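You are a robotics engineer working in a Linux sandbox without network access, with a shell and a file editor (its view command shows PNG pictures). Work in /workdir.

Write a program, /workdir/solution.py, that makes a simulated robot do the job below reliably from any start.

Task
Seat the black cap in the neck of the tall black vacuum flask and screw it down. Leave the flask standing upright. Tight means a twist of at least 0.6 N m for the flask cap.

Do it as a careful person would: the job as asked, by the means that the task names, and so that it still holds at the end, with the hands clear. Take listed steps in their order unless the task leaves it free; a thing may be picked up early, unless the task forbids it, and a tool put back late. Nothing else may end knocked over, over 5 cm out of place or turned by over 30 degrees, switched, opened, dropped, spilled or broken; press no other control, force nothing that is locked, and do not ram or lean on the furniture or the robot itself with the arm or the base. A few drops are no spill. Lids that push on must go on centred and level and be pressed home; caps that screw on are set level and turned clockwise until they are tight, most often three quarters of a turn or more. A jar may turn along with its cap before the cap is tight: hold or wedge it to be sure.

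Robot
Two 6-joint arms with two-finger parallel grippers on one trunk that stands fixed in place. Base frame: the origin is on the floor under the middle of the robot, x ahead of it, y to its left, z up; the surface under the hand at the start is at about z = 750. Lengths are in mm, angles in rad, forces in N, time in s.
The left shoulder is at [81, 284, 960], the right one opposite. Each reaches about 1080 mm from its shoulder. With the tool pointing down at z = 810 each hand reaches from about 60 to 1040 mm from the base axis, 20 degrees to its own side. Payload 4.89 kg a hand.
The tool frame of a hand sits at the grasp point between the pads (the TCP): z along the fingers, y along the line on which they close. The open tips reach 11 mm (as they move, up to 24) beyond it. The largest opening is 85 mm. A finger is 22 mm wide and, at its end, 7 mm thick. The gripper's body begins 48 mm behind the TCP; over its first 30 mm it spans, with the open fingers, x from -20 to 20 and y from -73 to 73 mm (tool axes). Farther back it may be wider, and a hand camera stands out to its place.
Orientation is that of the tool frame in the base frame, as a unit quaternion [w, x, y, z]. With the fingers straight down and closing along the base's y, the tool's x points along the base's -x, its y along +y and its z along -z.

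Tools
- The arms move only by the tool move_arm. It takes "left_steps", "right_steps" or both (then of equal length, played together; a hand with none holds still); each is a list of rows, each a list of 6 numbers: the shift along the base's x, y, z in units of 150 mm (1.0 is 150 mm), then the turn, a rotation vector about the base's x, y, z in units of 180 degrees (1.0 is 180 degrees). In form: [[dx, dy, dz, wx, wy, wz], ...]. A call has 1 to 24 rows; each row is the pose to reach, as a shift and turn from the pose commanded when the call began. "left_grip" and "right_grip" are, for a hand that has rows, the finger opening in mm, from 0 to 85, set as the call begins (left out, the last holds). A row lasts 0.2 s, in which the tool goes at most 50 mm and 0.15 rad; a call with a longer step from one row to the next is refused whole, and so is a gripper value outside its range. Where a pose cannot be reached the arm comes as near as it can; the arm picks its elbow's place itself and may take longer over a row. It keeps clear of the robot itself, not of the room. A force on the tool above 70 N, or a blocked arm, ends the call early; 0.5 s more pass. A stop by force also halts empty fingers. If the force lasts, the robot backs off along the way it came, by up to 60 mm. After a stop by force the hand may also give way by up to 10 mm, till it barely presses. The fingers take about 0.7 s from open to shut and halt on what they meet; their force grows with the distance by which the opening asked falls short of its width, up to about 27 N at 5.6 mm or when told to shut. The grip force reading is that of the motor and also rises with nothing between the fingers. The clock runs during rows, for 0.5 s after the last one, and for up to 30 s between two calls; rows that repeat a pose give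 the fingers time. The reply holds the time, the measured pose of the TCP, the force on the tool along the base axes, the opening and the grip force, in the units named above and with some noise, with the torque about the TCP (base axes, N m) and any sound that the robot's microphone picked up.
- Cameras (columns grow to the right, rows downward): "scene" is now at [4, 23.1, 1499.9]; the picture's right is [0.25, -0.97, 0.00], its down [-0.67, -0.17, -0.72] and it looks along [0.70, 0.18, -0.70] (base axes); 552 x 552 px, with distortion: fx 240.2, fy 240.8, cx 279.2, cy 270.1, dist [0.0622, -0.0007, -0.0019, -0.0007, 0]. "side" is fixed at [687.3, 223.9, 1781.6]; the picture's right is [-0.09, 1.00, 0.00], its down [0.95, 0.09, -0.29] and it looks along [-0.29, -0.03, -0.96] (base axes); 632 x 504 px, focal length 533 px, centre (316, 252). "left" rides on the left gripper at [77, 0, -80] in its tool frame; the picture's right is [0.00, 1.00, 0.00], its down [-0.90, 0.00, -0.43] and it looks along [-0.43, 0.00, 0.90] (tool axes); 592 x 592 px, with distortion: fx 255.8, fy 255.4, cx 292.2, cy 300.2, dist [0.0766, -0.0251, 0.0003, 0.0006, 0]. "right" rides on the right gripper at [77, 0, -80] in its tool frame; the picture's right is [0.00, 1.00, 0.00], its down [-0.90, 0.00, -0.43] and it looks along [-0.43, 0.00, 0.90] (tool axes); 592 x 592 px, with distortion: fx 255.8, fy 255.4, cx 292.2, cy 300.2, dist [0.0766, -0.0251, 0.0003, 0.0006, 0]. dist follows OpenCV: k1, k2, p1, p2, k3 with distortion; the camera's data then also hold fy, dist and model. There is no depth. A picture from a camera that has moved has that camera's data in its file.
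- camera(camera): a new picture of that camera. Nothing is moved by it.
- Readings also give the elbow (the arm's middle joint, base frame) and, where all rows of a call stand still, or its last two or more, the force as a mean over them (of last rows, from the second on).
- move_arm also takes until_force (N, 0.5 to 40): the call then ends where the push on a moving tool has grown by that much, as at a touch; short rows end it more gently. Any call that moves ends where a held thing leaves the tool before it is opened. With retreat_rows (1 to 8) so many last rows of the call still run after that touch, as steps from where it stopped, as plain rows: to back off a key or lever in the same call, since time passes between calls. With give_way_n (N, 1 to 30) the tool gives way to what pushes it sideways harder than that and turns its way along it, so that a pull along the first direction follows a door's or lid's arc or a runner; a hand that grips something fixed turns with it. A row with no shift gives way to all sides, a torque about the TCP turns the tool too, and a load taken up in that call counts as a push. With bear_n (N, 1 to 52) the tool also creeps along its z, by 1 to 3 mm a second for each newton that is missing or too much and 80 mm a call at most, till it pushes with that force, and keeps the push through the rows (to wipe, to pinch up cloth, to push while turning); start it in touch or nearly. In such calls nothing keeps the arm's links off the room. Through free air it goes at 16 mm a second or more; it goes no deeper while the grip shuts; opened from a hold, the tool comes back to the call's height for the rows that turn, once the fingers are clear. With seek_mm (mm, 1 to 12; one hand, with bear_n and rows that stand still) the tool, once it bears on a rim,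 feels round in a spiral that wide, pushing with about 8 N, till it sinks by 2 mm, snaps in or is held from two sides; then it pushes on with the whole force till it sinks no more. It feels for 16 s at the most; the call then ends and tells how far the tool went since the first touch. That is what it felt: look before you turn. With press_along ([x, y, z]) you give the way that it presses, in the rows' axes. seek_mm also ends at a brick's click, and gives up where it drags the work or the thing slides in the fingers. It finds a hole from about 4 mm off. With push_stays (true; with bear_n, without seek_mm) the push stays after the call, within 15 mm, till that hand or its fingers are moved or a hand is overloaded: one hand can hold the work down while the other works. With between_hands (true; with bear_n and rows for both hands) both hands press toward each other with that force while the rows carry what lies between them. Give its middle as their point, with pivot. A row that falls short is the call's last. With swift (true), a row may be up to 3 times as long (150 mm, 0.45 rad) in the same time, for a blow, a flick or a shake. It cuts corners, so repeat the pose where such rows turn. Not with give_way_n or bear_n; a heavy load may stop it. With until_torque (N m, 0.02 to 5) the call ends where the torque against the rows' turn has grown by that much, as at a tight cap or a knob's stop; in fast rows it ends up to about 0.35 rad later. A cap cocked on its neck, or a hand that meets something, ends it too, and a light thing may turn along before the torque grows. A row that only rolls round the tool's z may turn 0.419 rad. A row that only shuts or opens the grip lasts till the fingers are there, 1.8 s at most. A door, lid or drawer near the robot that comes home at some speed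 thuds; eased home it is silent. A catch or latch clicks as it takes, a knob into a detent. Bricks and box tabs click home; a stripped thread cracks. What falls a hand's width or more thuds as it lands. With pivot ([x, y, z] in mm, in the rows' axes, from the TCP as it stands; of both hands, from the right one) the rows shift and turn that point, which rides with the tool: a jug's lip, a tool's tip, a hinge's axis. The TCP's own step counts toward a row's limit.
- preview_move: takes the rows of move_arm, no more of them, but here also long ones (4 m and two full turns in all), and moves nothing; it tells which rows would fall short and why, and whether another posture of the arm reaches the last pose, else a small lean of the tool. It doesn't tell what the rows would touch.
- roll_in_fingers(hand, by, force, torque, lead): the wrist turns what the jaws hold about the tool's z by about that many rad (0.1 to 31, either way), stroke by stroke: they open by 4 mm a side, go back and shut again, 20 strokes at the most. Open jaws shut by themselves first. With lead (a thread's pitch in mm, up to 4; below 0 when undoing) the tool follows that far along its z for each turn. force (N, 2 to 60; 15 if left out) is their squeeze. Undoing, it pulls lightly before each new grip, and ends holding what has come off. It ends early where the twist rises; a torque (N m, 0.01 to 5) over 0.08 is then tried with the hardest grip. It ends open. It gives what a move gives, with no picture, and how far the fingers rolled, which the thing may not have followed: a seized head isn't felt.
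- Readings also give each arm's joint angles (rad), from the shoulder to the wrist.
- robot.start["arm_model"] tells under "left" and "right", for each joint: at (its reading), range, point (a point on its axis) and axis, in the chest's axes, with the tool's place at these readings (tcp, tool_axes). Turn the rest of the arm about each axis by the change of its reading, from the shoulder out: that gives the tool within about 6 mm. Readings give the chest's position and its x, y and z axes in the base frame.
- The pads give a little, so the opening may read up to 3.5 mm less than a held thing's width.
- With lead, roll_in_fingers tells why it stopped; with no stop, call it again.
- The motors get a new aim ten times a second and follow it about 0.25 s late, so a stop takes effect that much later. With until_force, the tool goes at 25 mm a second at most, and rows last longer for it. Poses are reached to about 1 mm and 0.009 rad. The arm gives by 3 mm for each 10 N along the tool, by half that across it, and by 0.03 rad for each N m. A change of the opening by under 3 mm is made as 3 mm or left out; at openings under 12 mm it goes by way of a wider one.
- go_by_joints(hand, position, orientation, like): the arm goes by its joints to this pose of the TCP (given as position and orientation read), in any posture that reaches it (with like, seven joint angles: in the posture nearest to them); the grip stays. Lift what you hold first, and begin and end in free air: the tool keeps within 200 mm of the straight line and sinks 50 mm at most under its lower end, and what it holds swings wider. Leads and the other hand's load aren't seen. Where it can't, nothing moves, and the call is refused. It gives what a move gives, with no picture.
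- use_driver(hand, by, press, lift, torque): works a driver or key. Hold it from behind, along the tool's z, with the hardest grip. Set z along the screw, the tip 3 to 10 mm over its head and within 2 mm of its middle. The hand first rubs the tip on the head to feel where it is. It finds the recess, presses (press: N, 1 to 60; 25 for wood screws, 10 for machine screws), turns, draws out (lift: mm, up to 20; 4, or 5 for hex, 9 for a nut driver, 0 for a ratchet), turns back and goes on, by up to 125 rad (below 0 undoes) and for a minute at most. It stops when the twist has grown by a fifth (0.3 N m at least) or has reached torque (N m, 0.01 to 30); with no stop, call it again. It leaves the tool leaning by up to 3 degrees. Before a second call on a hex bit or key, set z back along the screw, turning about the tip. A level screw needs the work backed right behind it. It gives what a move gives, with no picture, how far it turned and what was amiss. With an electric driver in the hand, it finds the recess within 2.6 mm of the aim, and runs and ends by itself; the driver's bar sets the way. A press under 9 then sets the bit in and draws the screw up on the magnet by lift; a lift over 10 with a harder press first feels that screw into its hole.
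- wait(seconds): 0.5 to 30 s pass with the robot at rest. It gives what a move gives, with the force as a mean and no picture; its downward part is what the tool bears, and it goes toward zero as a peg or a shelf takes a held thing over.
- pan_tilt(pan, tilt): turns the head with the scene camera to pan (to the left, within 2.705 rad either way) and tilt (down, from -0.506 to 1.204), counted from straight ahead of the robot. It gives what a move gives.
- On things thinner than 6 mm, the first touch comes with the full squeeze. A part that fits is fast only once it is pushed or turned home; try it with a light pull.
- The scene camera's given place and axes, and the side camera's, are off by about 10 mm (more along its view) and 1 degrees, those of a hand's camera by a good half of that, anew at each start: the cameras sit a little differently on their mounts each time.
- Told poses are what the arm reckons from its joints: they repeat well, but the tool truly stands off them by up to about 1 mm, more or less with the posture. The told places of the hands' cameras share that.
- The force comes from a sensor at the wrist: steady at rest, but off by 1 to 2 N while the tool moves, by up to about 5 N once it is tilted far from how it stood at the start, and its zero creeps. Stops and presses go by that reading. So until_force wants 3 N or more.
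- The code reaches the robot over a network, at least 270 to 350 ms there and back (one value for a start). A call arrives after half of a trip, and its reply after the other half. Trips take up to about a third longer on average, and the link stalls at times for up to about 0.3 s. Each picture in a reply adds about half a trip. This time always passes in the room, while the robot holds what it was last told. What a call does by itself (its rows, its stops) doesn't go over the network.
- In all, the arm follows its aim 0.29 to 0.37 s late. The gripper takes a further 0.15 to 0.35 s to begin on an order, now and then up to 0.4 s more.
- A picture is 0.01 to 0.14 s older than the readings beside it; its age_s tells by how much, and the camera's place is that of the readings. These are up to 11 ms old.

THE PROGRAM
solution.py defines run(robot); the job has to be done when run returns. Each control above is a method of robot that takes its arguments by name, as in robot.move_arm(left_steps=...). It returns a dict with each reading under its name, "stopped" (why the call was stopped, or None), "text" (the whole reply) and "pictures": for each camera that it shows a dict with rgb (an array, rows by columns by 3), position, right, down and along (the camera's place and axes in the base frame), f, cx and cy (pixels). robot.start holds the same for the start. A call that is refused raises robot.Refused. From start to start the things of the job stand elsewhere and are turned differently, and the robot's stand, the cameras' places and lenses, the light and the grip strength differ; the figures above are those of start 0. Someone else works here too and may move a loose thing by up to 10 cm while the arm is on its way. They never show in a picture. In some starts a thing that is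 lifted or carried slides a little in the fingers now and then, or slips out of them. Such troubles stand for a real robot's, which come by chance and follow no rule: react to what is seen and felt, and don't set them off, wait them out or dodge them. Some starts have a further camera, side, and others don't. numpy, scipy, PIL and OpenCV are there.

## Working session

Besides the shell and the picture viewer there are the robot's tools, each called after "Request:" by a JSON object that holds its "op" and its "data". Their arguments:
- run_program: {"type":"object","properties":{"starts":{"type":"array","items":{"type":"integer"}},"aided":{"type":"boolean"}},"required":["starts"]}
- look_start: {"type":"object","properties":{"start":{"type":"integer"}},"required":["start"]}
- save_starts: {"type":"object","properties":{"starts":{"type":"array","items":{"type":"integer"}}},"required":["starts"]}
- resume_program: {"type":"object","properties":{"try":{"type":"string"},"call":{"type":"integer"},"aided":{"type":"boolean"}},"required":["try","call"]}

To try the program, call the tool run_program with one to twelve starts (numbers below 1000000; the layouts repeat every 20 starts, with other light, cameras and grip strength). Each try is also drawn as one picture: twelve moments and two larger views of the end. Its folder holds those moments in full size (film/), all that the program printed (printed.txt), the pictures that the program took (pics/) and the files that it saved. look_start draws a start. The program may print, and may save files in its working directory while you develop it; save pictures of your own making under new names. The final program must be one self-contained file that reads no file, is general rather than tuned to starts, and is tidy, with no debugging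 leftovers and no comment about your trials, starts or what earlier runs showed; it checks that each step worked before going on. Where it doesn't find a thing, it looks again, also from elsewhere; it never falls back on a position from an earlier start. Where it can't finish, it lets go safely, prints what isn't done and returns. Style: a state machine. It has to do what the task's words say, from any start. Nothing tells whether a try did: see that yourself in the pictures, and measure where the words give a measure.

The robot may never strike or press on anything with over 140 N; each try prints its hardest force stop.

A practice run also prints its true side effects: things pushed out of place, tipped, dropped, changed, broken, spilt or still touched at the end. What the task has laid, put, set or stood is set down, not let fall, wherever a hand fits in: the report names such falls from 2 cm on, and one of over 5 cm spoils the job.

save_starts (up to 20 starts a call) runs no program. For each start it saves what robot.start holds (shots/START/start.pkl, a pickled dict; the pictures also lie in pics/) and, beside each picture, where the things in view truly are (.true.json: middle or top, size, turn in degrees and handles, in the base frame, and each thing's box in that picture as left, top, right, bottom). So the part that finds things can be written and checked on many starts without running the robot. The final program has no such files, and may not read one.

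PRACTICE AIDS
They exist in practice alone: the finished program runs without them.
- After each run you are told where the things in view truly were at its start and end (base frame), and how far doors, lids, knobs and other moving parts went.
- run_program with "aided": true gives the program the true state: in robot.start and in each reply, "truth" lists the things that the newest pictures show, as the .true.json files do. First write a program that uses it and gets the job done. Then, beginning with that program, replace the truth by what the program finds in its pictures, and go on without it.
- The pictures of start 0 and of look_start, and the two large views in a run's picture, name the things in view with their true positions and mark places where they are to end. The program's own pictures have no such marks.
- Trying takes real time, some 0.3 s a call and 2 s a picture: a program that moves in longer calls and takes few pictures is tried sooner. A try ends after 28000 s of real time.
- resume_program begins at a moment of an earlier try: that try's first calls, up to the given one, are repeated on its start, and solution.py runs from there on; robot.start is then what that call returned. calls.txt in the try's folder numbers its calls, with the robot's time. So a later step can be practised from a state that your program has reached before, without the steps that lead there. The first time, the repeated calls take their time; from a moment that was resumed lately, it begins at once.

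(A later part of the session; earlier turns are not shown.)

```bash
cd /workdir && cat src/10_arm.py src/20_plan.py
```

```text
class ArmModel:
    """Closed-form kinematics and a ball model of one arm, sized from arm_model."""

    def __init__(self, name, model, chest):
        points, axes = np.array(model["point"]) + chest, np.array(model["axis"])
        across = axes[1]
        self.side = 1 if name == "left" else -1
        self.base = points[0]
        self.upper = norm(np.cross(points[3] - points[0], across))
        self.fore = norm(np.cross(points[4] - points[3], across))
        self.offset = abs((points[5] - points[0]) @ across)
        self.wrist = abs((points[6] - points[5]) @ axes[5])
        self.tool = abs((np.array(model["tcp"]) + chest - points[5]) @ axes[6])
        self.low, self.high = np.delete(np.array(model["range"]), 2, axis=0).T
        self.low = np.maximum(self.low + 0.08, [-1.0, -0.5, 0.3, -9, 0.4, -2.85])
        self.high = np.minimum(self.high - 0.08, [1.7, 9, 9, 9, 2.45, 2.85])

    def joints(self, pose, strict=True):
        """Joint angles for a pose; None if it is out of comfortable reach."""
        x, z = pose.R[:, 0], pose.R[:, 2]
        d = pose.p - self.tool * z - self.base
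        reach = max(np.hypot(d[0], d[1]), self.offset)
        heading = np.arctan2(d[1], d[0]) + self.side * np.arcsin(self.offset / reach)
        out = np.array([np.cos(heading), np.sin(heading), 0.0])
        bend = np.arccos(np.clip(self.side * (z[0] * out[1] - z[1] * out[0]), -1, 1))
        pitch = np.arctan2(-z @ out, -z[2])
        w = np.cos(pitch) * out - np.sin(pitch) * UP
        r, h = d @ out - self.wrist * np.cos(pitch), d[2] + self.wrist * np.sin(pitch)
        cosine = (r * r + h * h - self.upper ** 2 - self.fore ** 2) / (2 * self.upper * self.fore)
        elbow = np.arccos(np.clip(cosine, -1, 1))
        lift = np.arctan2(r, h) - np.arctan2(self.fore * np.sin(elbow),
                                             self.upper + self.fore * np.cos(elbow))
        roll = -self.side * np.arctan2(w @ pose.R[:, 1], -w @ x)
        q = np.array([-self.side * heading, lift, elbow, lift + elbow - pitch, bend, roll])
        return None if strict and (np.any(q < self.low) or np.any(q > self.high)) else q

    def frames(self, q):
        """The inward direction, the elbow, the first wrist joint, the wrist's middle, the pose."""
        heading, pitch = -self.side * q[0], q[1] + q[2] - q[3]
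        out = np.array([np.cos(heading), np.sin(heading), 0.0])
        inward = self.side * np.array([out[1], -out[0], 0.0])
        elbow = self.base + self.upper * (np.sin(q[1]) * out + np.cos(q[1]) * UP)
        knuckle = elbow + self.fore * (np.sin(q[1] + q[2]) * out + np.cos(q[1] + q[2]) * UP)
        w = np.cos(pitch) * out - np.sin(pitch) * UP
        middle = knuckle + self.offset * inward + self.wrist * w
        z = np.cos(q[4]) * inward - np.sin(q[4]) * (np.cos(pitch) * UP + np.sin(pitch) * out)
        x = -np.cos(q[5]) * w + self.side * np.sin(q[5]) * np.cross(z, w)
        R = np.column_stack([x, np.cross(z, x), z])
        return inward, elbow, knuckle, middle, Pose(middle + self.tool * z, R)

    def pose(self, q):
        return self.frames(q)[-1]

    def parts(self, q):
        """Balls round the long links, round the wrist and round the hand with its camera."""
        inward, elbow, knuckle, middle, (p, R) = self.frames(q)
        x, y, z = R.T
        inner = self.offset * inward
        links = [capsule(self.base - 150 * UP, self.base, 62, 3),
                 capsule(self.base + inner, elbow + inner, 58, 8),
                 capsule(elbow + inner, elbow, 60, 3),
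                 capsule(elbow + 7 * inward, knuckle + 7 * inward, 40, 12)]
        wrist = [capsule(knuckle - 13 * inward, knuckle + inner, 42, 6),
                 capsule(knuckle + inner, middle, 42, 4),
                 capsule(middle - 20 * z, middle + 40 * z, 42, 3)]
        hand = [capsule(middle + 70 * z, p - 110 * z, 41, 4),
                capsule(p - 72 * z - 50 * y, p - 72 * z + 50 * y, 24, 5),
                capsule(p + 45 * x - 115 * z, p + 82 * x - 92 * z, 30, 2),
                capsule(p - 40 * z + 55 * y, p + 2 * z + 46 * y, 13, 3),
                capsule(p - 40 * z - 55 * y, p + 2 * z - 46 * y, 13, 3)]
        return np.vstack(links), np.vstack(wrist), np.vstack(hand)

    def balls(self, q, fingers=True):
        return np.vstack(self.parts(q))[:None if fingers else -6]


class Room(namedtuple("Room", "far left right obstacles")):
    """What an arm has to keep clear of: some balls, the desk, and whatever may
    stand behind or beside the stretch of desk on which the two parts were seen."""

    def widened(self, place, behind=110, left=310, right=110):
        """The room, given that there is so much space round a place."""
        return Room(max(self.far, place[0] + behind), max(self.left, place[1] + left),
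                    min(self.right, place[1] - right), self.obstacles)

    def plus(self, *balls):
        return self._replace(obstacles=np.vstack([self.obstacles, *balls]))

    def clearance(self, model, q):
        links, wrist, hand = model.parts(q)
        balls = np.vstack([links[3:], wrist, hand])
        x, y, z, r = balls.T
        behind = np.maximum(self.far - x, z - (DESK_Z + 330))
        beside = np.maximum.reduce([self.left - y, z - (DESK_Z + 490), 230 - x])
        walls = np.minimum.reduce([y - self.right, 620 - y, x + 180])
        above = np.where(r > 15, z - DESK_Z, np.inf)
        fixed = (np.minimum.reduce([behind, beside, walls, above]) - r).min()
        itself = min(3 * (gap(hand, links) - 23), gap(wrist, links[:11]) + 15)
        return min(fixed, itself, gap(balls, self.obstacles))

    def least_clearance(self, model, poses):
        """The least clearance over some poses; below zero if one is blocked or out of reach."""
        least = np.inf
        for pose in poses:
            q = model.joints(pose)
            least = -np.inf if q is None else min(least, self.clearance(model, q))
            if least < 0:
                break
        return least


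MAST = capsule(np.array([-30.0, 0.0, 850.0]), np.array([-30.0, 0.0, 1520.0]), 35, 16)
OPEN_AIR = Room(250, 425, -600, MAST)       # high over the desk, whatever stands on it


# ---------------------------------------------------------------- planning

Roles = namedtuple("Roles", "turner holder lean taking")
Stance = namedtuple("Stance", "heading seat_yaw first_yaw last_yaw")


def bearing(model, place):
    """The heading of a tool that points down at a place, its wrist roll centred."""
    return -model.side * model.joints(Pose(at_height(place, RIM_Z), tool_axes(0)), False)[0]


def grip_point(cap):
    point = cap.foot + (SKIRT_HEIGHT if cap.tilt else GRIP_HEIGHT) * cap.axis
    return at_height(point, max(point[2], DESK_Z + GRIP_HEIGHT))


def way_up(pose):
    return [shifted(pose, rise * UP) for rise in np.linspace(0, LIFT, 7)]


def neck_pose(flask, yaw, lean, rise=0.0):
    """The pose that holds the cap's lower edge so far above the flask's rim."""
    return Pose(at_height(flask, RIM_Z + GRIP_HEIGHT + rise), tool_axes(yaw, lean))


def hold_pose(flask, heading, back=0.0, z=HOLD_ENTRY_Z):
    R = tool_axes(heading, np.pi / 2)
    return Pose(at_height(flask, z) - back * R[:, 2], R)


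def way_in(flask, heading):
    """The holder's poses: clear of the flask, down beside its shoulder, and round the shoulder."""
    return [hold_pose(flask, heading, back, HOLD_ENTRY_Z + rise) for back, rise in ((160, 110), (90, 0), (0, 0))]


def mouth_view(flask, R, seen_at=MOUTH_VIEW):
    """The pose with axes R that has the flask's mouth at a given place in the tool frame."""
    return Pose(at_height(flask, RIM_Z) - R @ np.array(seen_at, float), R)


def plan_grasp(model, room, cap, lean, yaws=None):
    """The best of some poses from which the fingers close across the cap's skirt; its clearance."""
    ahead = bearing(model, cap.place)
    options = []
    for yaw in ahead + SWINGS if yaws is None else yaws:
        pose = Pose(grip_point(cap), tool_axes(yaw, lean))
        free = room.least_clearance(model, way_up(pose))
        options.append((min(free, 45) - 3 * abs(wrap(yaw, ahead) - ahead), pose, free))
    return max(options, key=lambda option: option[0])[1:]


def plan_putting(model, room, spots, lean, next_swing):
    """A pose of this lean in which the cap is set down on one of the spots, or None.

    With a next_swing, the hand must be able to take it up again there, turned by that much.
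    """
    for spot in spots:
        cap = Cap(*spot[:2])
        yaws = [yaw for yaw in bearing(model, spot) + SWINGS if next_swing is None
                or plan_grasp(model, room, cap, LEANS[0], [yaw + next_swing])[1] > 15]
        pose, free = plan_grasp(model, room, cap, lean, yaws) if yaws else (None, 0)
        if free > 20:
            return pose
    return None


def plan_transfer(hands, room, cap, home, flask):
    """A hand and its poses to take the cap and to set it down near its first place; or None.

    The cap is put so that it falls upright. Where the wrist cannot tip it that far, it is
    laid on its dome, from where the next transfer can.
    """
    spots = [home + (x, y, 0) for x, y in product((-70, 0, 80), range(-240, 161, 80))]
    spots = sorted((spot for spot in spots if norm((spot - flask)[:2]) > 150),
                   key=lambda spot: norm(spot - home) + 100 * CHANCE.random())
    room, options = room.plus(flask_balls(flask)), []
    for hand, lean, (way, swing) in product(hands, LEANS[:5], ((-1, 0.0), (1, np.pi))):
        yaws = None if cap.level else [cap.azimuth + np.pi - swing]
        taking, free = plan_grasp(hand.model, room, cap, lean, yaws)
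        for last_lean in LEANS if free > 5 else []:
            tilt = abs(way * cap.tilt - (last_lean - lean))
            effort = tilt if tilt < TIPPING else 1.5 + 0.1 * way + 3 * abs(tilt - CAP_RESTS[2])
            effort += 0.2 * (abs(lean) + abs(last_lean) + (hand.mount is None)) - min(free, 30) / 100
            options.append((effort, hand, taking, last_lean, None if tilt < TIPPING else swing))
    for _, hand, taking, last_lean, swing in sorted(options, key=lambda option: option[0])[:24]:
        putting = plan_putting(hand.model, room, spots, last_lean, swing)
        if putting:
            return hand, taking, putting
    return None


def longest_run(numbers):
    runs = np.split(np.array(numbers, int), np.flatnonzero(np.diff(numbers) > 1) + 1)
    return max(runs, key=len)


def plan_stance(turner, holder, room, flask, lean):
    """Where the holder stands and through which yaws the turner can work, or None."""
    yaws = bearing(turner, flask) + np.radians(np.arange(120, -121, -10))
    turning, looking = {}, set()
    for k, yaw in enumerate(yaws):
        poses = [neck_pose(flask, yaw, lean, rise) for rise in (-SEAT_DEPTH - 5, 30)]
        if room.least_clearance(turner, poses) > 15:
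            turning[k] = turner.balls(turner.joints(poses[0]), fingers=False)
            if room.least_clearance(turner, [mouth_view(flask, poses[0].R)]) > 15:
                looking.add(k)
    best, best_score = None, -np.inf
    for heading in bearing(holder, flask) + np.radians(np.arange(-110, 111, 10)):
        poses = way_in(flask, heading) + [hold_pose(flask, heading, z=HOLD_ENTRY_Z - 25)]
        free = room.least_clearance(holder, poses)
        if free < 15:
            continue
        joints = [holder.joints(pose) for pose in poses]
        holding = np.vstack([holder.balls(q, fingers=False) for q in joints])
        arc = longest_run([k for k, balls in turning.items() if gap(balls, holding) > 25])
        seats = [k for k in arc if k in looking]
        arm = np.vstack(holder.parts(joints[-2])[:2])
        if len(arc) >= 5 and seats and gap(arm, flask_balls(flask)) > 25:
            score = min(free, 50) + 4 * min(len(arc), 19) + 20 * np.sin(joints[-2][4])
            if score > best_score:
                best, best_score = Stance(heading, *yaws[[seats[0], arc[0], arc[-1]]]), score
    return best


def plan_roles(hands, room, cap, flask):
    """Which hand turns the upright cap, how it leans to reach and how it grasps; or None."""
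    for lean in np.radians([0, 14, 26, 36]):
        options = []
        for turner, holder in (hands, hands[::-1]):
            taking, free = plan_grasp(turner.model, room.plus(flask_balls(flask)), cap, lean)
            stance = free > 8 and plan_stance(turner.model, holder.model, room, flask, lean)
            if stance:
                reach = max(norm((place - turner.model.base)[:2]) for place in (cap.place, flask))
                arc = min(stance.first_yaw - stance.last_yaw, 2.0)
                score = min(free, 35) + 30 * arc - 0.1 * reach + 20 * (turner.mount is not None)
                options.append((score, Roles(turner, holder, lean, taking)))
        if options:
            return max(options, key=lambda option: option[0])[1]
    return None


def plan_views(model, room, flask, wishes):
    """Reachable poses for views of the mouth, each wished as a turn and a place in the tool frame."""
    room, ahead = room.plus(flask_balls(flask)), bearing(model, flask)
    views = []
    for swing, seen_at in wishes:
        for lean, share in product(np.radians([0, 12, 24, 36]), (1.0, 0.7)):
            pose = mouth_view(flask, tool_axes(ahead, lean) @ turn(-swing * share * UP), seen_at)
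            if pose.p[2] > RIM_Z + 45 and room.least_clearance(model, [pose]) > 20:
                views.append(pose)
                break
    return views


def plan_lookouts(model, room, flask, place):
    """Up to three poses high above the desk that show a place on it from different sides."""
    column, options = flask_balls(flask), []
    spots = grid(at_height(place, TRAVEL_Z), 360, 90)
    for spot in spots[spots[:, 0] > 300]:
        for lean in np.radians([0, 20, 35]):
            pose = Pose(spot, tool_axes(bearing(model, spot), lean))
            camera = spot + pose.R @ CAMERA_AT
            ray = unit(place - camera) @ pose.R
            if (ray[2] > 0.85 and ray[0] < 0.2 and gap(capsule(camera, place, 30, 25), column) > 0
                    and room.plus(column).least_clearance(model, [pose]) > 25):
                options.append(pose)
                break
    chosen = sorted(options, key=lambda pose: norm(pose.p - place))[:1]
    while options and len(chosen) < 3:
        chosen.append(max(options, key=lambda pose: min(norm(pose.p - other.p) for other in chosen)
                          - norm(pose.p - place)))
    return chosen[::-1]


def joint_path(model, waypoints):
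    """Joint angles along straight legs in joint space, close enough together for rows."""
    path = []
    for a, b in zip(waypoints, waypoints[1:]):
        probes = [model.pose(a + (b - a) * k / 8) for k in range(9)]
        stride = max(max(norm(n.p - m.p) / 42, norm(rotvec_between(m.R, n.R)) / 0.125)
                     for m, n in zip(probes, probes[1:]))
        count = int(np.ceil(max(8 * stride, abs(b - a).max() / 0.2, 1)))
        path += [a + (b - a) * k / count for k in range(1, count + 1)]
    return path


def plan_route(model, room, start, goal):
    """A clear path between two postures, by way of others if need be; or None."""
    ends = [(q, room.clearance(model, q) - 3) for q in (start, goal)]
    floor = min(model.pose(start).p[2], model.pose(goal).p[2]) - 12

    def fits(q):
        need = min(30, *(free + 20 * norm(q - end) for end, free in ends))
        return model.pose(q).p[2] > floor and room.clearance(model, q) >= need

    def grow(tree, target):
        """Extend the nearest branch toward a posture as far as it fits; gives that branch."""
        branch = min(tree, key=lambda branch: norm(branch[-1] - target))
        steps = list(takewhile(fits, joint_path(model, [branch[-1], target])))
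        tree += [branch + [q] for q in steps[::-3]]
        return branch + steps[-1:]

    def straighten(waypoints):
        for k in range(len(waypoints) - 1, 1, -1):
            if all(map(fits, joint_path(model, [waypoints[0], waypoints[k]]))):
                return waypoints[:1] + straighten(waypoints[k:])
        return waypoints[:1] + straighten(waypoints[1:]) if waypoints else []

    trees, via = ([[start]], [[goal]]), goal
    for k, spread in enumerate(np.linspace(0.1, 0.6, 1500)):
        first = grow(trees[k % 2], via)
        second = grow(trees[1 - k % 2], first[-1])
        if np.allclose(first[-1], second[-1]):
            waypoints = first + second[-2::-1]
            return joint_path(model, straighten(waypoints[::-1] if k % 2 else waypoints))
        via = start + (goal - start) * CHANCE.random(6) + spread * CHANCE.normal(size=6)
        via = np.clip(via, model.low, model.high)
    return None


def plan_parking(model, room, start, sweep):
    """A path to the nearest posture that is clear of the other arm's sweep, or None."""
    spots = product(range(300, 560, 60), range(120, 480, 70), range(1200, 1560, 80))
    postures = [model.joints(Pose(np.array([x, model.side * y, z], float), tool_axes(0)))
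                for x, y, z in spots]
    for q in sorted((q for q in postures if q is not None), key=lambda q: norm(q - start)):
        if gap(model.balls(q), sweep) > 70 and room.clearance(model, q) > 40:
            path = plan_route(model, room, start, q)
            if path:
                return path
    return None
```

```bash
cd /workdir && cat src/30_vision.py src/40_hand.py
```

```text
# ---------------------------------------------------------------- seeing

class View:
    """A picture's brightness with its camera's geometry."""

    def __init__(self, picture, mount=None):
        self.told = Pose(np.array(picture["position"], float),
                         np.column_stack([picture[axis] for axis in ("right", "down", "along")]))
        self.focus = np.array([picture["f"], picture.get("fy", picture["f"])])
        self.middle = np.array([picture["cx"], picture["cy"]])
        self.distortion = picture.get("dist", np.zeros(5))
        self.shade = np.sqrt(cv2.GaussianBlur(np.float32(picture["rgb"]), (0, 0), 0.7).max(axis=2) + 4)
        self.screened = np.zeros(self.shade.shape, np.uint8)
        self.remount(np.zeros(6) if mount is None else mount)

    def remount(self, mount):
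        """Correct the told place by a shift (mm) and a turn (mrad) in the camera's axes."""
        self.place = self.told.p + self.told.R @ mount[:3]
        self.axes = self.told.R @ turn(mount[3:] / 1000)

    def project(self, points):
        local = (points - self.place) @ self.axes
        depth = np.maximum(local[..., 2], 1.0)
        x, y = np.clip(local[..., 0] / depth, -1.6, 1.6), np.clip(local[..., 1] / depth, -1.6, 1.6)
        k1, k2, p1, p2, k3 = self.distortion
        r2 = np.minimum(x * x + y * y, 2.6)
        gain = 1 + r2 * (k1 + r2 * (k2 + r2 * k3))
        return self.middle + self.focus * np.stack(
            [x * gain + 2 * p1 * x * y + p2 * (r2 + 2 * x * x),
             y * gain + p1 * (r2 + 2 * y * y) + 2 * p2 * x * y], axis=-1)

    def sample(self, pixels):
        """The shade at some pixels; nan beyond the picture."""
        return map_coordinates(self.shade, [pixels[..., 1], pixels[..., 0]], order=1, cval=np.nan)

    def screen(self, balls):
        """Note what these balls hide."""
        for *centre, radius in balls:
            ray = centre - self.place
            if ray @ self.axes[:, 2] > 0 and norm(ray) > 1.5 * radius:
                rim = self.project(centre + radius * spokes(unit(ray), 12))
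                cv2.fillConvexPoly(self.screened, np.int32(np.round(rim)), 1)

    def hides(self, points):
        pixels = self.project(points)
        return map_coordinates(self.screened, [pixels[..., 1], pixels[..., 0]], order=0, cval=1) > 0


def find_edges(view, points, outward, reach):
    """Near each point of an outline, the pixel where the shade changes most, lighter outside first.

    Gives these pixels, the outline's normals in the picture and how clear each edge is.
    """
    pixels = view.project(points)
    normals = unit(view.project(points + 0.1 * outward) - pixels)
    steps = np.arange(-reach - 1, reach + 1.01, 0.25)
    shades = view.sample(pixels[:, None] + steps[:, None] * normals[:, None])
    rise, steps = np.nan_to_num(shades[:, 8:] - shades[:, :-8]), steps[4:-4]
    rise = np.maximum(rise, -0.5 * rise)
    peak = np.argmax(np.sqrt(rise) * np.exp(-0.5 * (steps / reach) ** 2), axis=1)
    height = rise[np.arange(len(peak)), peak]
    weights = np.maximum(rise - 0.7 * height[:, None], 0) * (abs(steps - steps[peak, None]) <= 1.5) + 1e-9
    offsets = weights @ steps / weights.sum(axis=1)
    return pixels + offsets[:, None] * normals, normals, np.clip(height / 1.5, 0, 1)


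def fit_outline(views, outline, guess, reaches=(3, 2, 2), firmness=0.01):
    """Adjust the numbers of outline(numbers, view) till it lies on the edges in the views.

    Gives the numbers and, for each view, the share of the outline that found its edge.
    """
    def misses(numbers):
        return [np.sum((view.project(outline(numbers, view)[0]) - pixels) * normals, axis=1)
                for view, (pixels, normals, _) in zip(views, edges)]

    def residuals(numbers):
        weighted = [clear * miss for miss, (_, _, clear) in zip(misses(numbers), edges)]
        return np.concatenate(weighted + [firmness * (numbers - guess)])

    numbers = guess = np.array(guess, float)
    for reach in reaches:
        edges = [find_edges(view, *outline(numbers, view), reach) for view in views]
        numbers = least_squares(residuals, numbers, loss="cauchy", f_scale=reach / 5, max_nfev=15).x
    return numbers, np.array([np.mean((abs(miss) < 1) & (clear > 0.3))
                              for miss, (_, _, clear) in zip(misses(numbers), edges)])


def contrast(view, inner, outer):
    """How much lighter the outer points are than their inner partners, from -1 to 1; nan if unseen."""
    return np.tanh(np.log(view.sample(view.project(outer)) / view.sample(view.project(inner))) / 0.25)


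def flask_signs(view, places):
    """For each place on the desk, part by part, whether a dark column of the flask's size shows."""
    heights = np.array([50, 95, 140, 185, 230, 280.0])
    radii = np.interp(heights, *FLASK_OUTLINE.T[::-1])[:, None]
    across = unit(np.cross(places - view.place, UP))[:, None]
    away = np.cross(UP, across)
    spine = places[:, None] + heights[:, None] * UP
    sides = np.minimum(*[contrast(view, spine + (radii - 12) * side, spine + (radii + 12) * side)
                         for side in (across, -across)])
    ends = spine[:, [0, -1]]
    beyond = ends + np.array([[-50], [25]]) * UP + np.array([[-62], [48]]) * away
    signs = np.hstack([sides, contrast(view, ends, beyond)])
    overhead = norm((places - view.place)[:, :2], axis=1, keepdims=True) < 130
    return np.where(overhead | view.hides(np.hstack([spine, ends])), np.nan, signs)


def cap_signs(view, places):
    """For each place on the desk, direction by direction, whether a dark blob of the cap's size shows."""
    centres = (places + CAP_MIDDLE * UP)[:, None]
    outward = spokes(unit(centres[:, 0] - view.place), 12)
    rays = contrast(view, centres + 20 * outward, centres + 40 * outward)
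    return np.where(view.hides(centres), np.nan, np.minimum(rays[:, :6], rays[:, 6:]))


def search(views, signs, centre, span):
    """The places on the desk that the views together speak for most, best first, with their scores."""
    places = grid(at_height(centre, DESK_Z), span, 8.0)
    side = int(np.sqrt(len(places)))
    total, seen = np.zeros((side, side)), np.full((side, side), 0.4)
    for view in views:
        evidence = signs(view, places).reshape(side, side, -1)
        share = gaussian_filter(np.isfinite(evidence).mean(axis=2), 1.5)
        ranked = np.sort(np.nan_to_num(evidence), axis=2)
        likeness = ranked @ np.linspace(2, 0, ranked.shape[2]) / ranked.shape[2]
        total += np.minimum(share, gaussian_filter(maximum_filter(likeness, 5), 1.5))
        seen += share
    scores = total / seen
    peaks = np.flatnonzero(scores == maximum_filter(scores, 15))
    return sorted(((scores.flat[k], places[k]) for k in peaks), key=lambda peak: -peak[0])


def mouth_outline(place):
    outward = spokes(UP, 72)
    return at_height(place, RIM_Z) + MOUTH_RADIUS * outward, outward


def find_mouth(view, near, span):
    """The middle of the flask's black mouth within span of a guess, or None."""
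    def rays(centres, margin):
        outward = spokes(UP, 24)
        return np.nan_to_num(contrast(view, centres + (MOUTH_RADIUS - margin) * outward,
                                      centres + (MOUTH_RADIUS + margin) * outward))

    place = at_height(near, RIM_Z)
    for span, margin in ((span, 3.0), (4, 1.0)):
        places = grid(place, span, 0.7 * margin)
        place = places[np.argmax(rays(places[:, None], margin).mean(axis=1))]
    place = at_height(fit_outline([view], lambda trial, _: mouth_outline(trial), place[:2])[0], RIM_Z)
    return place if np.mean(rays(place, 3.0) > 0.5) > 0.75 else None


def fit_mount(views, mouths):
    """How a hand camera truly sits and where the mouth is, from views of it; None if they disagree."""
    def outline(numbers, view):
        view.remount(numbers[:6])
        return mouth_outline(numbers[6:])

    def misses(numbers):
        return np.concatenate([view.project(outline(numbers, view)[0].mean(axis=0)) - pixel
                               for view, pixel in zip(views, pixels)] + [numbers[:6] / 30])

    pixels = [view.project(mouth) for view, mouth in zip(views, mouths)]
    guess = least_squares(misses, np.append(np.zeros(6), np.mean(mouths, axis=0)[:2])).x
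    numbers, shares = fit_outline(views, outline, guess, firmness=0.1)
    return (numbers[:6], at_height(numbers[6:], RIM_Z)) if shares.min() > 0.55 else None


def cap_outline(foot, axis, view):
    """Evenly spaced points on the cap's outline as a view sees it, with the outward directions."""
    sight = unit(foot + CAP_MIDDLE * axis - view.place)
    outward = spokes(sight, 144)
    for _ in range(3):
        along = outward @ axis
        across = outward - np.outer(along, axis)
        reaches = np.column_stack([norm(across, axis=1), along]) @ CAP_OUTLINE.T
        radii, heights = CAP_OUTLINE[np.argmax(reaches, axis=1)].T
        corners = foot + radii[:, None] * unit(across) + np.outer(heights, axis)
        rays = unit(corners - view.place)
        outward = unit(outward - np.sum(outward * rays, axis=1, keepdims=True) * rays)
    corners = np.vstack([corners, corners[:1]])
    way = np.append(0, np.cumsum(norm(np.cross(np.diff(corners, axis=0), rays), axis=1)))
    points = np.column_stack([np.interp(np.arange(72) / 72 * way[-1], way, part) for part in corners.T])
    return points, unit(np.cross(np.roll(points, -1, axis=0) - np.roll(points, 1, axis=0), points - view.place))


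def sharpness(view, points, outward, width):
    """How clear an edge lies under each of some outlines, from 0 to 1."""
    rise = view.sample(view.project(points + width * outward)) - view.sample(view.project(points - width * outward))
    return np.nan_to_num(np.tanh(np.maximum(rise, -0.5 * rise) / 1.5)).mean(axis=-1)


def find_held_cap(view, pose):
    """The middle of the lower edge of the upright cap between the fingers, or None."""
    def outline(foot, view):
        points, outward = cap_outline(foot, UP, view)
        return points[free], outward[free]

    foot, sideways = pose.p - GRIP_HEIGHT * UP, pose.R[:, 1]
    free = abs(cap_outline(foot, UP, view)[1] @ sideways) < 0.85
    shifts = np.outer(np.arange(-10, 10.1, 0.7), np.cross(UP, sideways))
    trials = []
    for rise, side in product(np.arange(-22, 9), (-1, 0, 1)):
        middle = foot + rise * UP + side * sideways
        points, outward = outline(middle, view)
        scores = sharpness(view, points + shifts[:, None], outward, 0.8)
        trials.append((scores.max(), middle + shifts[np.argmax(scores)]))
    foot, (share,) = fit_outline([view], outline, max(trials, key=lambda trial: trial[0])[1])
    return foot if share > 0.45 else None


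def slide_cap(views, cap, span, width):
    """The cap shifted by up to span to where its outline is clearest; how clear that is."""
    shifts, outlines = grid(np.zeros(3), span, 0.8 * width), [cap_outline(cap.foot, cap.axis, v) for v in views]
    scores = np.mean([sharpness(view, points + shifts[:, None], outward, width)
                      for view, (points, outward) in zip(views, outlines)], axis=0)
    return scores.max(), Cap(*(cap.place + shifts[np.argmax(scores)])[:2], *cap[2:])


def fit_cap(views, cap, free):
    """The cap with some of its numbers adjusted to the edges in the views; how clear its outline is."""
    def outline(numbers, view):
        trial = cap._replace(**dict(zip(free, numbers)))
        return cap_outline(trial.foot, trial.axis, view)

    numbers, _ = fit_outline(views, outline, [getattr(cap, name) for name in free], reaches=(2.5, 1.5))
    return (np.mean([sharpness(view, *outline(numbers, view), 1.2) for view in views]),
            cap._replace(**dict(zip(free, numbers))))


def follow_cap(view, cap):
    """The cap as a nearer view shows it, or None if it has been moved or turned over."""
    cap = slide_cap([view], slide_cap([view], cap, 18, 3.0)[1], 3, 1.2)[1]
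    clearness, cap = fit_cap([view], cap, ("x", "y") if cap.level else ("x", "y", "azimuth"))
    return cap if clearness > 0.5 else None


def find_cap(views, near):
    """The cap near a place on the desk, at rest in any way or else leaning on something; or None."""
    near = max(slide_cap(views, Cap(*near[:2], tilt), 40, 4.0) for tilt in (0.0, np.pi))[1]
    fits = []
    for tilt in (*CAP_RESTS, np.radians(35)):
        cap = near._replace(tilt=tilt)
        azimuths = [0.0] if cap.level else np.arange(12) * np.pi / 6
        cap = max(slide_cap(views, cap._replace(azimuth=way), 12, 2.0) for way in azimuths)[1]
        free = ("x", "y") if cap.level else ("x", "y", "azimuth") if tilt in CAP_RESTS else Cap._fields
        clearness, cap = fit_cap(views, cap, free)
        fits.append((clearness - 0.03 * (len(free) - 2) ** 2, cap))
    clearness, cap = max(fits)
    signs = [cap_signs(view, cap.place[None]) for view in views]
    return cap if clearness > 0.5 and np.nanmean(signs) > 0.2 else None


def shows_capped_flask(view, flask):
    """Whether the cap is seen low on the neck of the flask, in place of its open mouth."""
    points, outward = cap_outline(flask - (SEAT_DEPTH + THREAD_LEAD) * UP, UP, view)
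    clearness = sharpness(view, points + grid(np.zeros(3), 8, 1)[:, None], outward, 1.2).max()
    return clearness > 0.42 and find_mouth(view, flask, 10) is None


# ---------------------------------------------------------------- the robot

class Link:
    """The robot and its newest readings."""

    def __init__(self, robot):
        self.robot, self.reading = robot, robot.start

    def call(self, control, **arguments):
        try:
            self.reading = getattr(self.robot, control)(**arguments)
        except self.robot.Refused as refusal:
            raise Trouble(f"{control} was refused: {refusal}") from refusal
        return self.reading["stopped"]

    def picture(self, name):
        return self.robot.camera(camera=name)["pictures"][name]


class Hand:
    """One arm with its gripper, wrist sensor and camera."""

    def __init__(self, link, name):
        self.link, self.name = link, name
        self.model = ArmModel(name, link.reading["arm_model"][name], link.reading["chest position"])
        self.camera_at = (link.picture(name)["position"] - self.pose.p) @ self.pose.R
        self.mount = None       # how the camera truly sits against its told place, once measured

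    def read(self, what):
        return np.array(self.link.reading[f"{self.name}_{what}"], float)

    @property
    def pose(self):
        axes = Rotation.from_quat(np.roll(self.read("orientation"), -1)).as_matrix()
        return Pose(self.read("position"), axes)

    @property
    def joints(self):
        return np.delete(self.read("joint angles"), 2)

    @property
    def balls(self):
        return self.model.balls(self.joints)

    @property
    def width(self):
        return float(self.read("grip_width"))

    @property
    def yaw(self):
        """The heading of a tool whose fingers close level."""
        x, y, _ = self.pose.R[:, 1]
        return np.arctan2(-x, y)

    @property
    def holds_cap(self):
        return abs(self.width - CAP_WIDTH) < 4 and self.read("grip_force") > 8

    def look(self):
        picture, (p, R) = self.link.picture(self.name), self.pose
        return View(dict(picture, position=p + R @ self.camera_at), self.mount)

    def load(self):
        """Force and torque on the tool, at rest."""
        self.link.call("wait", seconds=0.5)
        return self.read("contact_force"), self.read("wrist_torque")

    def twist(self):
        return np.mean([self.load()[1][2] for _ in range(4)])

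    def follow(self, poses, grip=None, rest=1, **options):
        """Pass through the poses, then rest for some rows; the reason of a stop, or None."""
        origin, poses = self.pose, poses + poses[-1:] * rest
        if grip is not None:
            options[f"{self.name}_grip"] = grip
        for first in range(0, len(poses), 24):
            chunk = poses[first:first + 24]
            options[f"{self.name}_steps"] = [
                [*((p - origin.p) / 150).tolist(), *(rotvec_between(origin.R, R) / np.pi).tolist()]
                for p, R in chunk]
            stopped = self.link.call("move_arm", **options)
            if stopped:
                return stopped
            origin = chunk[-1]
        return None

    def move(self, goal, step=42.0, **options):
        return self.follow(line(self.pose, goal, step), **options)

    def shift(self, by, step=42.0, **options):
        return self.move(shifted(self.pose, by), step, **options)

    def unhindered(self, stopped):
        if stopped:
            raise Trouble(f"the {self.name} hand was {stopped.split(';')[0]}")

    def reach(self, goal, step=42.0, within=0.3):
        """A move through free air that is corrected until the reading agrees."""
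        for _ in range(3):
            self.unhindered(self.move(goal, step, rest=2))
            if norm(self.pose.p - goal.p) < within:
                break
        if norm(self.pose.p - goal.p) > 3:
            raise Trouble(f"the {self.name} hand fell short of its goal")

    def creep(self, goal):
        """A slow move that should meet nothing."""
        self.unhindered(self.move(goal, step=20, until_force=7))

    def rise(self):
        """Straight up, till the hand and what it holds are above the flask."""
        p, R = self.pose
        if p[2] < TRAVEL_Z - 5:
            self.unhindered(self.move(Pose(at_height(p, TRAVEL_Z), R), rest=2))

    def traverse(self, path):
        self.unhindered(self.follow([self.model.pose(q) for q in path], rest=2))
        if norm(self.pose.p - self.model.pose(path[-1]).p) > 15:
            raise Trouble(f"the {self.name} hand fell short of its goal")

    def park(self, room, balls):
        """Go to the nearest posture that is well clear of some balls."""
        path = plan_parking(self.model, room, self.joints, balls)
        if not path:
            raise NoWay(f"the {self.name} hand cannot leave the way")
        self.traverse(path)

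    def grip(self, opening):
        self.follow([self.pose], grip=opening, rest=0)

    def grip_cap(self):
        self.grip(0)
        if not self.holds_cap:
            raise Trouble(f"the fingers closed to {self.width:.0f} mm, not on the cap")
```

```bash
cd /workdir && cat src/50_job.py
```

```text
# ---------------------------------------------------------------- the job

class Job:
    """The state machine: each state does one step, checks it and returns the next state."""

    def __init__(self, robot):
        self.link = Link(robot)
        self.hands = [Hand(self.link, name) for name in ("left", "right")]
        self.fixed_cameras = [name for name in ("scene", "side") if name in robot.start["pictures"]]
        self.room = OPEN_AIR
        self.flask = None               # the middle of its mouth
        self.leads = []                 # places where the cap may be, the likeliest first
        self.cap = self.home = None     # how it lies on the desk; where it was first found
        self.turner = self.holder = self.lean = self.stance = None
        self.taking = self.putting = None       # poses to lift the cap and to set it down
        self.cap_offset = None          # from the TCP to the held cap's lower edge
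        self.turned = 0.0
        self.misses = 0                 # tries to seat the cap since it was picked up
        self.sweeps = 0                 # since the cap was last found
        self.holding = False            # the holder's fingers are round the flask
        self.progress = Progress.LOOSE

    # ---- shared steps

    def look_around(self, hands):
        views = [View(self.link.picture(name)) for name in self.fixed_cameras] + [hand.look() for hand in hands]
        for view, hand in product(views, self.hands):
            view.screen(hand.balls)
        return views

    def spot_parts(self, views, doubt):
        """Take the flask's rough place and leads for the cap from some views, if the flask stands out."""
        (best, flask), (second, _) = search(views, flask_signs, *WORK_AREA)[:2]
        if best < 0.5 - doubt or best - second < 0.2 - doubt:
            return False
        self.flask, self.room = at_height(flask, RIM_Z), self.room.widened(flask)
        for view in views:
            view.screen(flask_balls(flask, 25))
        peaks = search(views, cap_signs, *WORK_AREA)[:4]
        self.leads = [place for score, place in peaks if score > 0.4 - doubt]
        return True

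    def travel(self, hand, goal, then=(), room=None):
        """Take a hand to a pose; the other one first leaves the way and the poses that come then."""
        other, model = self.hands[hand is self.hands[0]], hand.model
        room = room or self.room.plus(flask_balls(self.flask, 20 * hand.holds_cap))
        stays = other.holds_cap or self.holding
        joints = model.joints(goal)
        path = joints is not None and plan_route(model, room.plus(other.balls) if stays else room,
                                                 hand.joints, joints)
        if not path:
            raise NoWay(f"there is no clear way for the {hand.name} hand")
        postures = [hand.joints] + path + [model.joints(pose, strict=False) for pose in then]
        sweep = np.vstack([model.balls(q) for q in postures])
        if not stays and gap(other.balls, sweep) < 35:
            other.park(room.plus(hand.balls), sweep)
        hand.traverse(path)

    def spot_mouth(self):
        """Look for the mouth from so high up that it is found even if the flask was moved."""
        for pose in plan_views(self.turner.model, self.room, self.flask, [(0, (70, 0, 190)), (0.8, (100, 0, 150))]):
            self.travel(self.turner, pose)
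            mouth = find_mouth(self.turner.look(), self.flask, 135)
            if mouth is not None:
                self.flask, self.room = mouth, self.room.widened(mouth)
                return True
        return False

    def views_from(self, poses):
        """Pictures by the turner from those of the poses that it can get to."""
        views = []
        for pose in poses:
            try:
                self.travel(self.turner, pose, poses)
                views.append(self.turner.look())
            except NoWay as trouble:
                print(f"A view is left out: {trouble}")
        return views

    def pick_up(self, lift):
        """Go down on the cap with a look at each halt, grip it by its skirt and lift it."""
        turner, goal = self.turner, self.taking
        self.travel(turner, shifted(goal, LIFT * UP), way_up(goal))
        turner.grip(OPEN)
        mouth = find_mouth(turner.look(), self.flask, 120)
        if mouth is not None and norm(mouth - self.flask) > 12:
            raise Trouble("the flask has been moved")
        for rise in (130, 60):
            turner.creep(shifted(goal, rise * UP))
            cap = follow_cap(turner.look(), self.cap)
            if cap is None:
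                raise Trouble("the cap no longer lies under the hand")
            swing = turn((cap.azimuth - self.cap.azimuth) * UP)
            self.cap, goal = cap, Pose(grip_point(cap), swing @ goal.R)
        turner.reach(shifted(goal, 60 * UP), within=0.6)
        turner.creep(goal)
        self.taking = goal
        turner.grip_cap()
        turner.reach(shifted(goal, lift * UP), within=3)

    def set_down(self, pose):
        """Lower the held cap till it touches the desk near a pose, and leave it there."""
        turner = self.turner
        self.travel(turner, shifted(pose, (LIFT if turner.pose.p[2] > RIM_Z else LOW_LIFT) * UP), way_up(pose))
        turner.creep(shifted(pose, 45 * UP))
        turner.move(shifted(pose, -14 * UP), step=4, until_force=4)
        turner.grip(OPEN)
        turner.creep(shifted(turner.pose, 60 * UP))
        turner.rise()

    def regrip(self, yaw):
        """Take the seated cap anew at a yaw; gives the twist read with no load."""
        turner, stance = self.turner, self.stance
        depth = SEAT_DEPTH + THREAD_LEAD * np.clip(self.turned / (2 * np.pi), 0, 1)
        now = wrap(turner.yaw, (stance.first_yaw + stance.last_yaw) / 2)
        poses = [neck_pose(self.flask, way, self.lean, -depth)
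                 for way in np.linspace(now, yaw, 2 + int(abs(yaw - now) / 0.13))]
        turner.grip(CAP_WIDTH + 14)
        turner.reach(poses[0], step=8, within=2)
        turner.follow(poses[1:])
        turner.reach(poses[-1], within=0.6)
        slack = turner.twist()
        turner.grip_cap()
        turner.shift(-1.5 * UP)
        return slack

    def spin(self, angle, step, **options):
        """Turn the gripped cap clockwise along its thread; gives how far, and the reason of a stop."""
        (p, R), yaw = self.turner.pose, self.turner.yaw
        poses = [Pose(p - THREAD_LEAD * way / (2 * np.pi) * UP, turn(-way * UP) @ R)
                 for way in np.linspace(0, angle, int(np.ceil(abs(angle) / step)) + 1)[1:]]
        stopped = self.turner.follow(poses, **options)
        if not self.turner.holds_cap:
            raise Trouble("the fingers lost the cap")
        turned = wrap(yaw - self.turner.yaw, angle / 2)
        self.turned += turned
        return turned, stopped

    def free_flask(self):
        """Take the holder away; the turner keeps the flask down while the fingers come free."""
        turner, holder = self.turner, self.holder
        press = 6 * UP * turner.holds_cap
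        turner.shift(-press, step=2)
        holder.grip(OPEN)
        for _ in range(12):
            holder.shift(4 * UP, rest=2)
            if holder.pose.p[2] > HOLD_ENTRY_Z - 6 and holder.load()[0][2] > -6:
                break
        else:
            raise Trouble("the holding hand does not come free")
        holder.reach(Pose(at_height(holder.pose.p, HOLD_ENTRY_Z), holder.pose.R), step=4, within=1)
        clear, beside, _ = way_in(self.flask, self.stance.heading)
        holder.creep(beside)
        self.holding = False
        holder.reach(clear, within=3)
        turner.shift(press, step=2)

    def let_go(self):
        """Empty the hands and take them clear; a cap that is not on the flask goes back on the desk."""
        if self.holding:
            self.free_flask()
        if self.turner is None:
            return
        if self.turner.holds_cap and self.progress < Progress.SEATED:
            self.turner.rise()
            self.set_down(self.taking)
        else:
            self.turner.grip(OPEN)
            if self.turner.pose.p[2] < TRAVEL_Z - 60:
                self.turner.creep(shifted(self.turner.pose, 55 * UP))
            self.turner.rise()

    # ---- states

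    def survey(self):
        """Find both parts roughly from where the cameras are."""
        found = self.spot_parts(self.look_around(self.hands), doubt=0.0)
        return self.pinpoint if found and self.leads else self.sweep

    def sweep(self):
        """Find both parts roughly from lookouts all over the desk."""
        views, self.sweeps = [], self.sweeps + 1
        if self.sweeps > MAX_SWEEPS:
            print("The flask and its cap were not both found on the desk.")
            return self.give_up
        for x, y, yaw in LOOKOUTS:
            hand = self.hands[y < 0]
            self.link.call("pan_tilt", pan=float(np.arctan2(y, x)), tilt=0.85)
            self.travel(hand, Pose(np.array([x, y, 1230.0]), tool_axes(yaw)), room=OPEN_AIR)
            views += self.look_around([hand])
        if not self.spot_parts(views, doubt=0.15):
            raise Trouble("the flask is not to be seen")
        if self.sweeps > 1:     # the cap may be hidden at the flask's foot
            self.leads += list(at_height(self.flask, DESK_Z) + 100 * spokes(UP, 7))
        return self.pinpoint

    def pinpoint(self):
        """Find the flask's mouth with the camera of the hand that is to turn the cap."""
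        if self.turner is None:
            guess = Cap(*(self.leads + [self.flask])[0][:2])
            roles = plan_roles(self.hands, self.room.widened(guess.place), guess, self.flask)
            self.turner = roles.turner if roles else self.hands[int(self.flask[1] < 0)]
        lost_at_neck, self.progress = self.progress == Progress.AT_NECK, Progress.LOOSE
        if self.spot_mouth():
            return self.calibrate if self.turner.mount is None else self.inspect
        return self.retake if lost_at_neck else self.sweep

    def calibrate(self):
        """Look at the mouth from all round, to learn how the turner's camera sits."""
        views = self.views_from(plan_views(self.turner.model, self.room, self.flask, MOUNT_VIEWS))
        sightings = [(view, find_mouth(view, self.flask, 25)) for view in views]
        sightings = [(view, mouth) for view, mouth in sightings if mouth is not None]
        found = len(sightings) >= 5 and fit_mount(*zip(*sightings))
        if not found:
            raise Trouble("the pictures of the mouth do not agree")
        self.turner.mount, self.flask = found
        return self.inspect

    def inspect(self):
        """Look at the leads from several sides, to learn where and how the cap lies."""
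        for lead in self.leads:
            views = self.views_from(plan_lookouts(self.turner.model, self.room, self.flask, lead))
            self.cap = find_cap(views, lead) if views else None
            if self.cap:
                break
        else:
            return self.sweep
        if self.home is None:
            self.home, self.room = self.cap.place, self.room.widened(self.cap.place, behind=200)
        self.leads, self.sweeps = [self.cap.place], 0
        return self.assign_hands

    def assign_hands(self):
        """Choose the turner, or else a hand that first stands the cap up within its reach.

        A cap that has rolled away may lie against something, so the hands try to keep on its near side.
        """
        for space in (35, 110):
            room = self.room.widened(self.cap.place, space, space, space)
            roles = not self.cap.tilt and plan_roles(self.hands, room, self.cap, self.flask)
            if roles:
                self.turner, self.holder, self.lean, self.taking = roles
                self.room = room
                return self.pinpoint if self.turner.mount is None else self.grasp
            transfer = plan_transfer(self.hands, room, self.cap, self.home, self.flask)
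            if transfer:
                self.room, (self.turner, self.taking, self.putting) = room, transfer
                return self.pinpoint if self.turner.mount is None else self.transfer
        raise Trouble("the cap is out of reach")

    def transfer(self):
        """Set the cap down near its first place, tipped toward upright."""
        self.pick_up(LOW_LIFT)
        self.set_down(self.putting)
        self.leads = [at_height(self.putting.p, DESK_Z)]
        return self.inspect

    def grasp(self):
        """Lift the upright cap above the flask's height."""
        self.pick_up(LIFT)
        self.misses = 0
        return self.aim

    def retake(self):
        """Grip the cap where it lies on the flask."""
        pose = neck_pose(self.flask, self.stance.seat_yaw, self.lean, -SEAT_DEPTH)
        self.travel(self.turner, shifted(pose, 75 * UP), [pose])
        self.turner.creep(pose)
        self.turner.grip_cap()
        if self.progress == Progress.SEATED:
            return self.hold
        self.turner.rise()
        return self.aim

    def aim(self):
        """Carry the cap beside the mouth and measure both in one picture."""
        turner = self.turner
        stance = plan_stance(turner.model, self.holder.model, self.room, self.flask, self.lean)
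        if stance is None:
            raise Trouble("the hands find no room at the flask")
        self.stance, on_neck = stance, neck_pose(self.flask, stance.seat_yaw, self.lean, -SEAT_DEPTH)
        self.travel(turner, mouth_view(self.flask, on_neck.R), [on_neck])
        view = turner.look()
        foot, mouth = find_held_cap(view, turner.pose), find_mouth(view, self.flask, 20)
        if not turner.holds_cap or foot is None:
            raise Trouble("the cap is not held level")
        if mouth is None:
            if not self.spot_mouth():
                raise Trouble("the flask's mouth is not to be seen")
            return self.aim
        self.cap_offset = on_neck.R @ turner.pose.R.T @ (foot - turner.pose.p)
        moved, self.flask = norm(mouth - self.flask) > 8, mouth
        return self.aim if moved else self.seat

    def seat(self):
        """Lower the cap over the neck; where it lands on the rim, feel which way it has to go."""
        turner, self.progress = self.turner, Progress.AT_NECK
        on_rim = Pose(self.flask - self.cap_offset, tool_axes(self.stance.seat_yaw, self.lean))
        turner.reach(shifted(on_rim, 30 * UP), within=1)
        touched = turner.move(shifted(on_rim, 6 * UP), step=4, until_force=4)
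        for _ in range(0 if touched else 6):
            turner.reach(shifted(on_rim, 5 * UP))
            _, torque = turner.load()
            turner.move(shifted(on_rim, -(SEAT_DEPTH + 7) * UP), step=2, until_force=4)
            depth = on_rim.p[2] - turner.pose.p[2]
            if turner.holds_cap and abs(depth - SEAT_DEPTH) < 4:
                self.flask = at_height(turner.pose.p + self.cap_offset, RIM_Z)
                self.progress, self.turned = Progress.SEATED, 0.0
                turner.shift(-1.5 * UP)
                return self.hold
            if not turner.holds_cap or abs(depth) > 4:
                break
            turner.shift(-3.5 * UP, step=1.5, rest=2)
            lever = np.cross(UP, turner.load()[1] - torque)
            turner.shift(7 * UP)
            on_rim = shifted(on_rim, 0.8 * unit(lever))
        self.misses += 1
        if not turner.holds_cap or self.misses > 1:
            raise Trouble("the cap did not go over the neck")
        turner.rise()
        return self.aim

    def hold(self):
        """Take the flask by its shoulder with the other hand and press it onto the desk."""
        holder, heading = self.holder, self.stance.heading
        clear, beside, around = way_in(self.flask, heading)
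        self.travel(holder, clear)
        holder.grip(OPEN)
        holder.reach(beside, step=25, within=0.6)
        self.holding = True
        holder.creep(around)
        holder.move(hold_pose(self.flask, heading, z=HOLD_Z), step=3, until_force=7)
        holder.grip(0)
        if holder.width < 76:
            raise Trouble(f"the holding fingers closed to {holder.width:.0f} mm, not on the flask")
        holder.shift(-8 * UP, step=2)
        return self.screw

    def screw(self):
        """Turn the cap clockwise stroke by stroke, at the end in small steps, till it is tight."""
        stance, left, small_steps = self.stance, 0.0, None
        while self.turned < 4 * np.pi:
            if left < 0.05:
                slack, left = self.regrip(stance.first_yaw), stance.first_yaw - stance.last_yaw
            if small_steps is None:
                turned, stopped = self.spin(left, step=0.1, until_torque=0.2)
                small_steps = 0 if stopped else None
            else:
                turned, _ = self.spin(0.04, step=0.02)
                twist, small_steps = self.turner.twist() - slack, small_steps + 1
                if twist > 0.45 and self.turned < np.pi:
                    return self.unscrew
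                if twist >= TIGHT or (small_steps >= 48 and twist >= TIGHT_ENOUGH):
                    print(f"The cap turned by {np.degrees(self.turned):.0f} degrees and bore {twist:.2f} N m.")
                    self.progress = Progress.TIGHT
                    return self.release
                if small_steps >= 5 and twist < 0.12:
                    small_steps = None
                elif small_steps in (16, 24, 32):
                    self.holder.shift(-2.5 * UP)
            left -= turned
        raise Trouble("the cap turns without getting tight")

    def unscrew(self):
        """Back off a cap that jammed long before it was down, to seat it anew."""
        stance = self.stance
        for _ in range(6):
            self.regrip(stance.last_yaw)
            self.spin(-min(stance.first_yaw - stance.last_yaw, self.turned + 0.5), step=0.1)
            if self.turned < -0.3:
                break
        self.free_flask()
        self.progress = Progress.AT_NECK
        raise Trouble("the cap jammed on the neck")

    def release(self):
        """Let go of the flask first, then of the cap."""
        self.let_go()
        return self.check

    def check(self):
        """See that the flask stands as before, with the cap on its neck."""
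        poses = plan_views(self.turner.model, self.room, self.flask, CHECK_VIEWS)
        if any(shows_capped_flask(view, self.flask) for view in self.views_from(poses)):
            self.progress = Progress.CHECKED
        return None

    def recover(self):
        """After a trouble, empty the hands and let things come to rest, to begin again."""
        self.let_go()
        self.link.call("wait", seconds=3)
        return {Progress.SEATED: self.retake, Progress.TIGHT: self.check}.get(self.progress, self.survey)

    def give_up(self):
        """Leave everything at rest and the hands empty."""
        try:
            self.let_go()
        except Trouble as trouble:
            print(f"letting go: {trouble}")
        return None


REPORTS = {
    Progress.LOOSE: "Not done: the cap is neither seated on the flask nor screwed down.",
    Progress.AT_NECK: "Not done: the cap did not go over the flask's neck and is not screwed down.",
    Progress.SEATED: "Not done: the cap sits on the flask but is not tight.",
    Progress.TIGHT: "Not sure: the cap was tightened, but the flask is not seen standing with it.",
    Progress.CHECKED: "Done: the cap is screwed tight and the flask stands upright.",
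}


def run(robot):
    job = Job(robot)
    state, visits = job.survey, Counter()
    while state:
        visits[state] += 1
        if visits[state] > MAX_VISITS:
            state = job.give_up
        try:
            state = state()
        except Trouble as trouble:
            print(f"{state.__name__}: {trouble}")
            state = job.recover
    print(REPORTS[job.progress])
```

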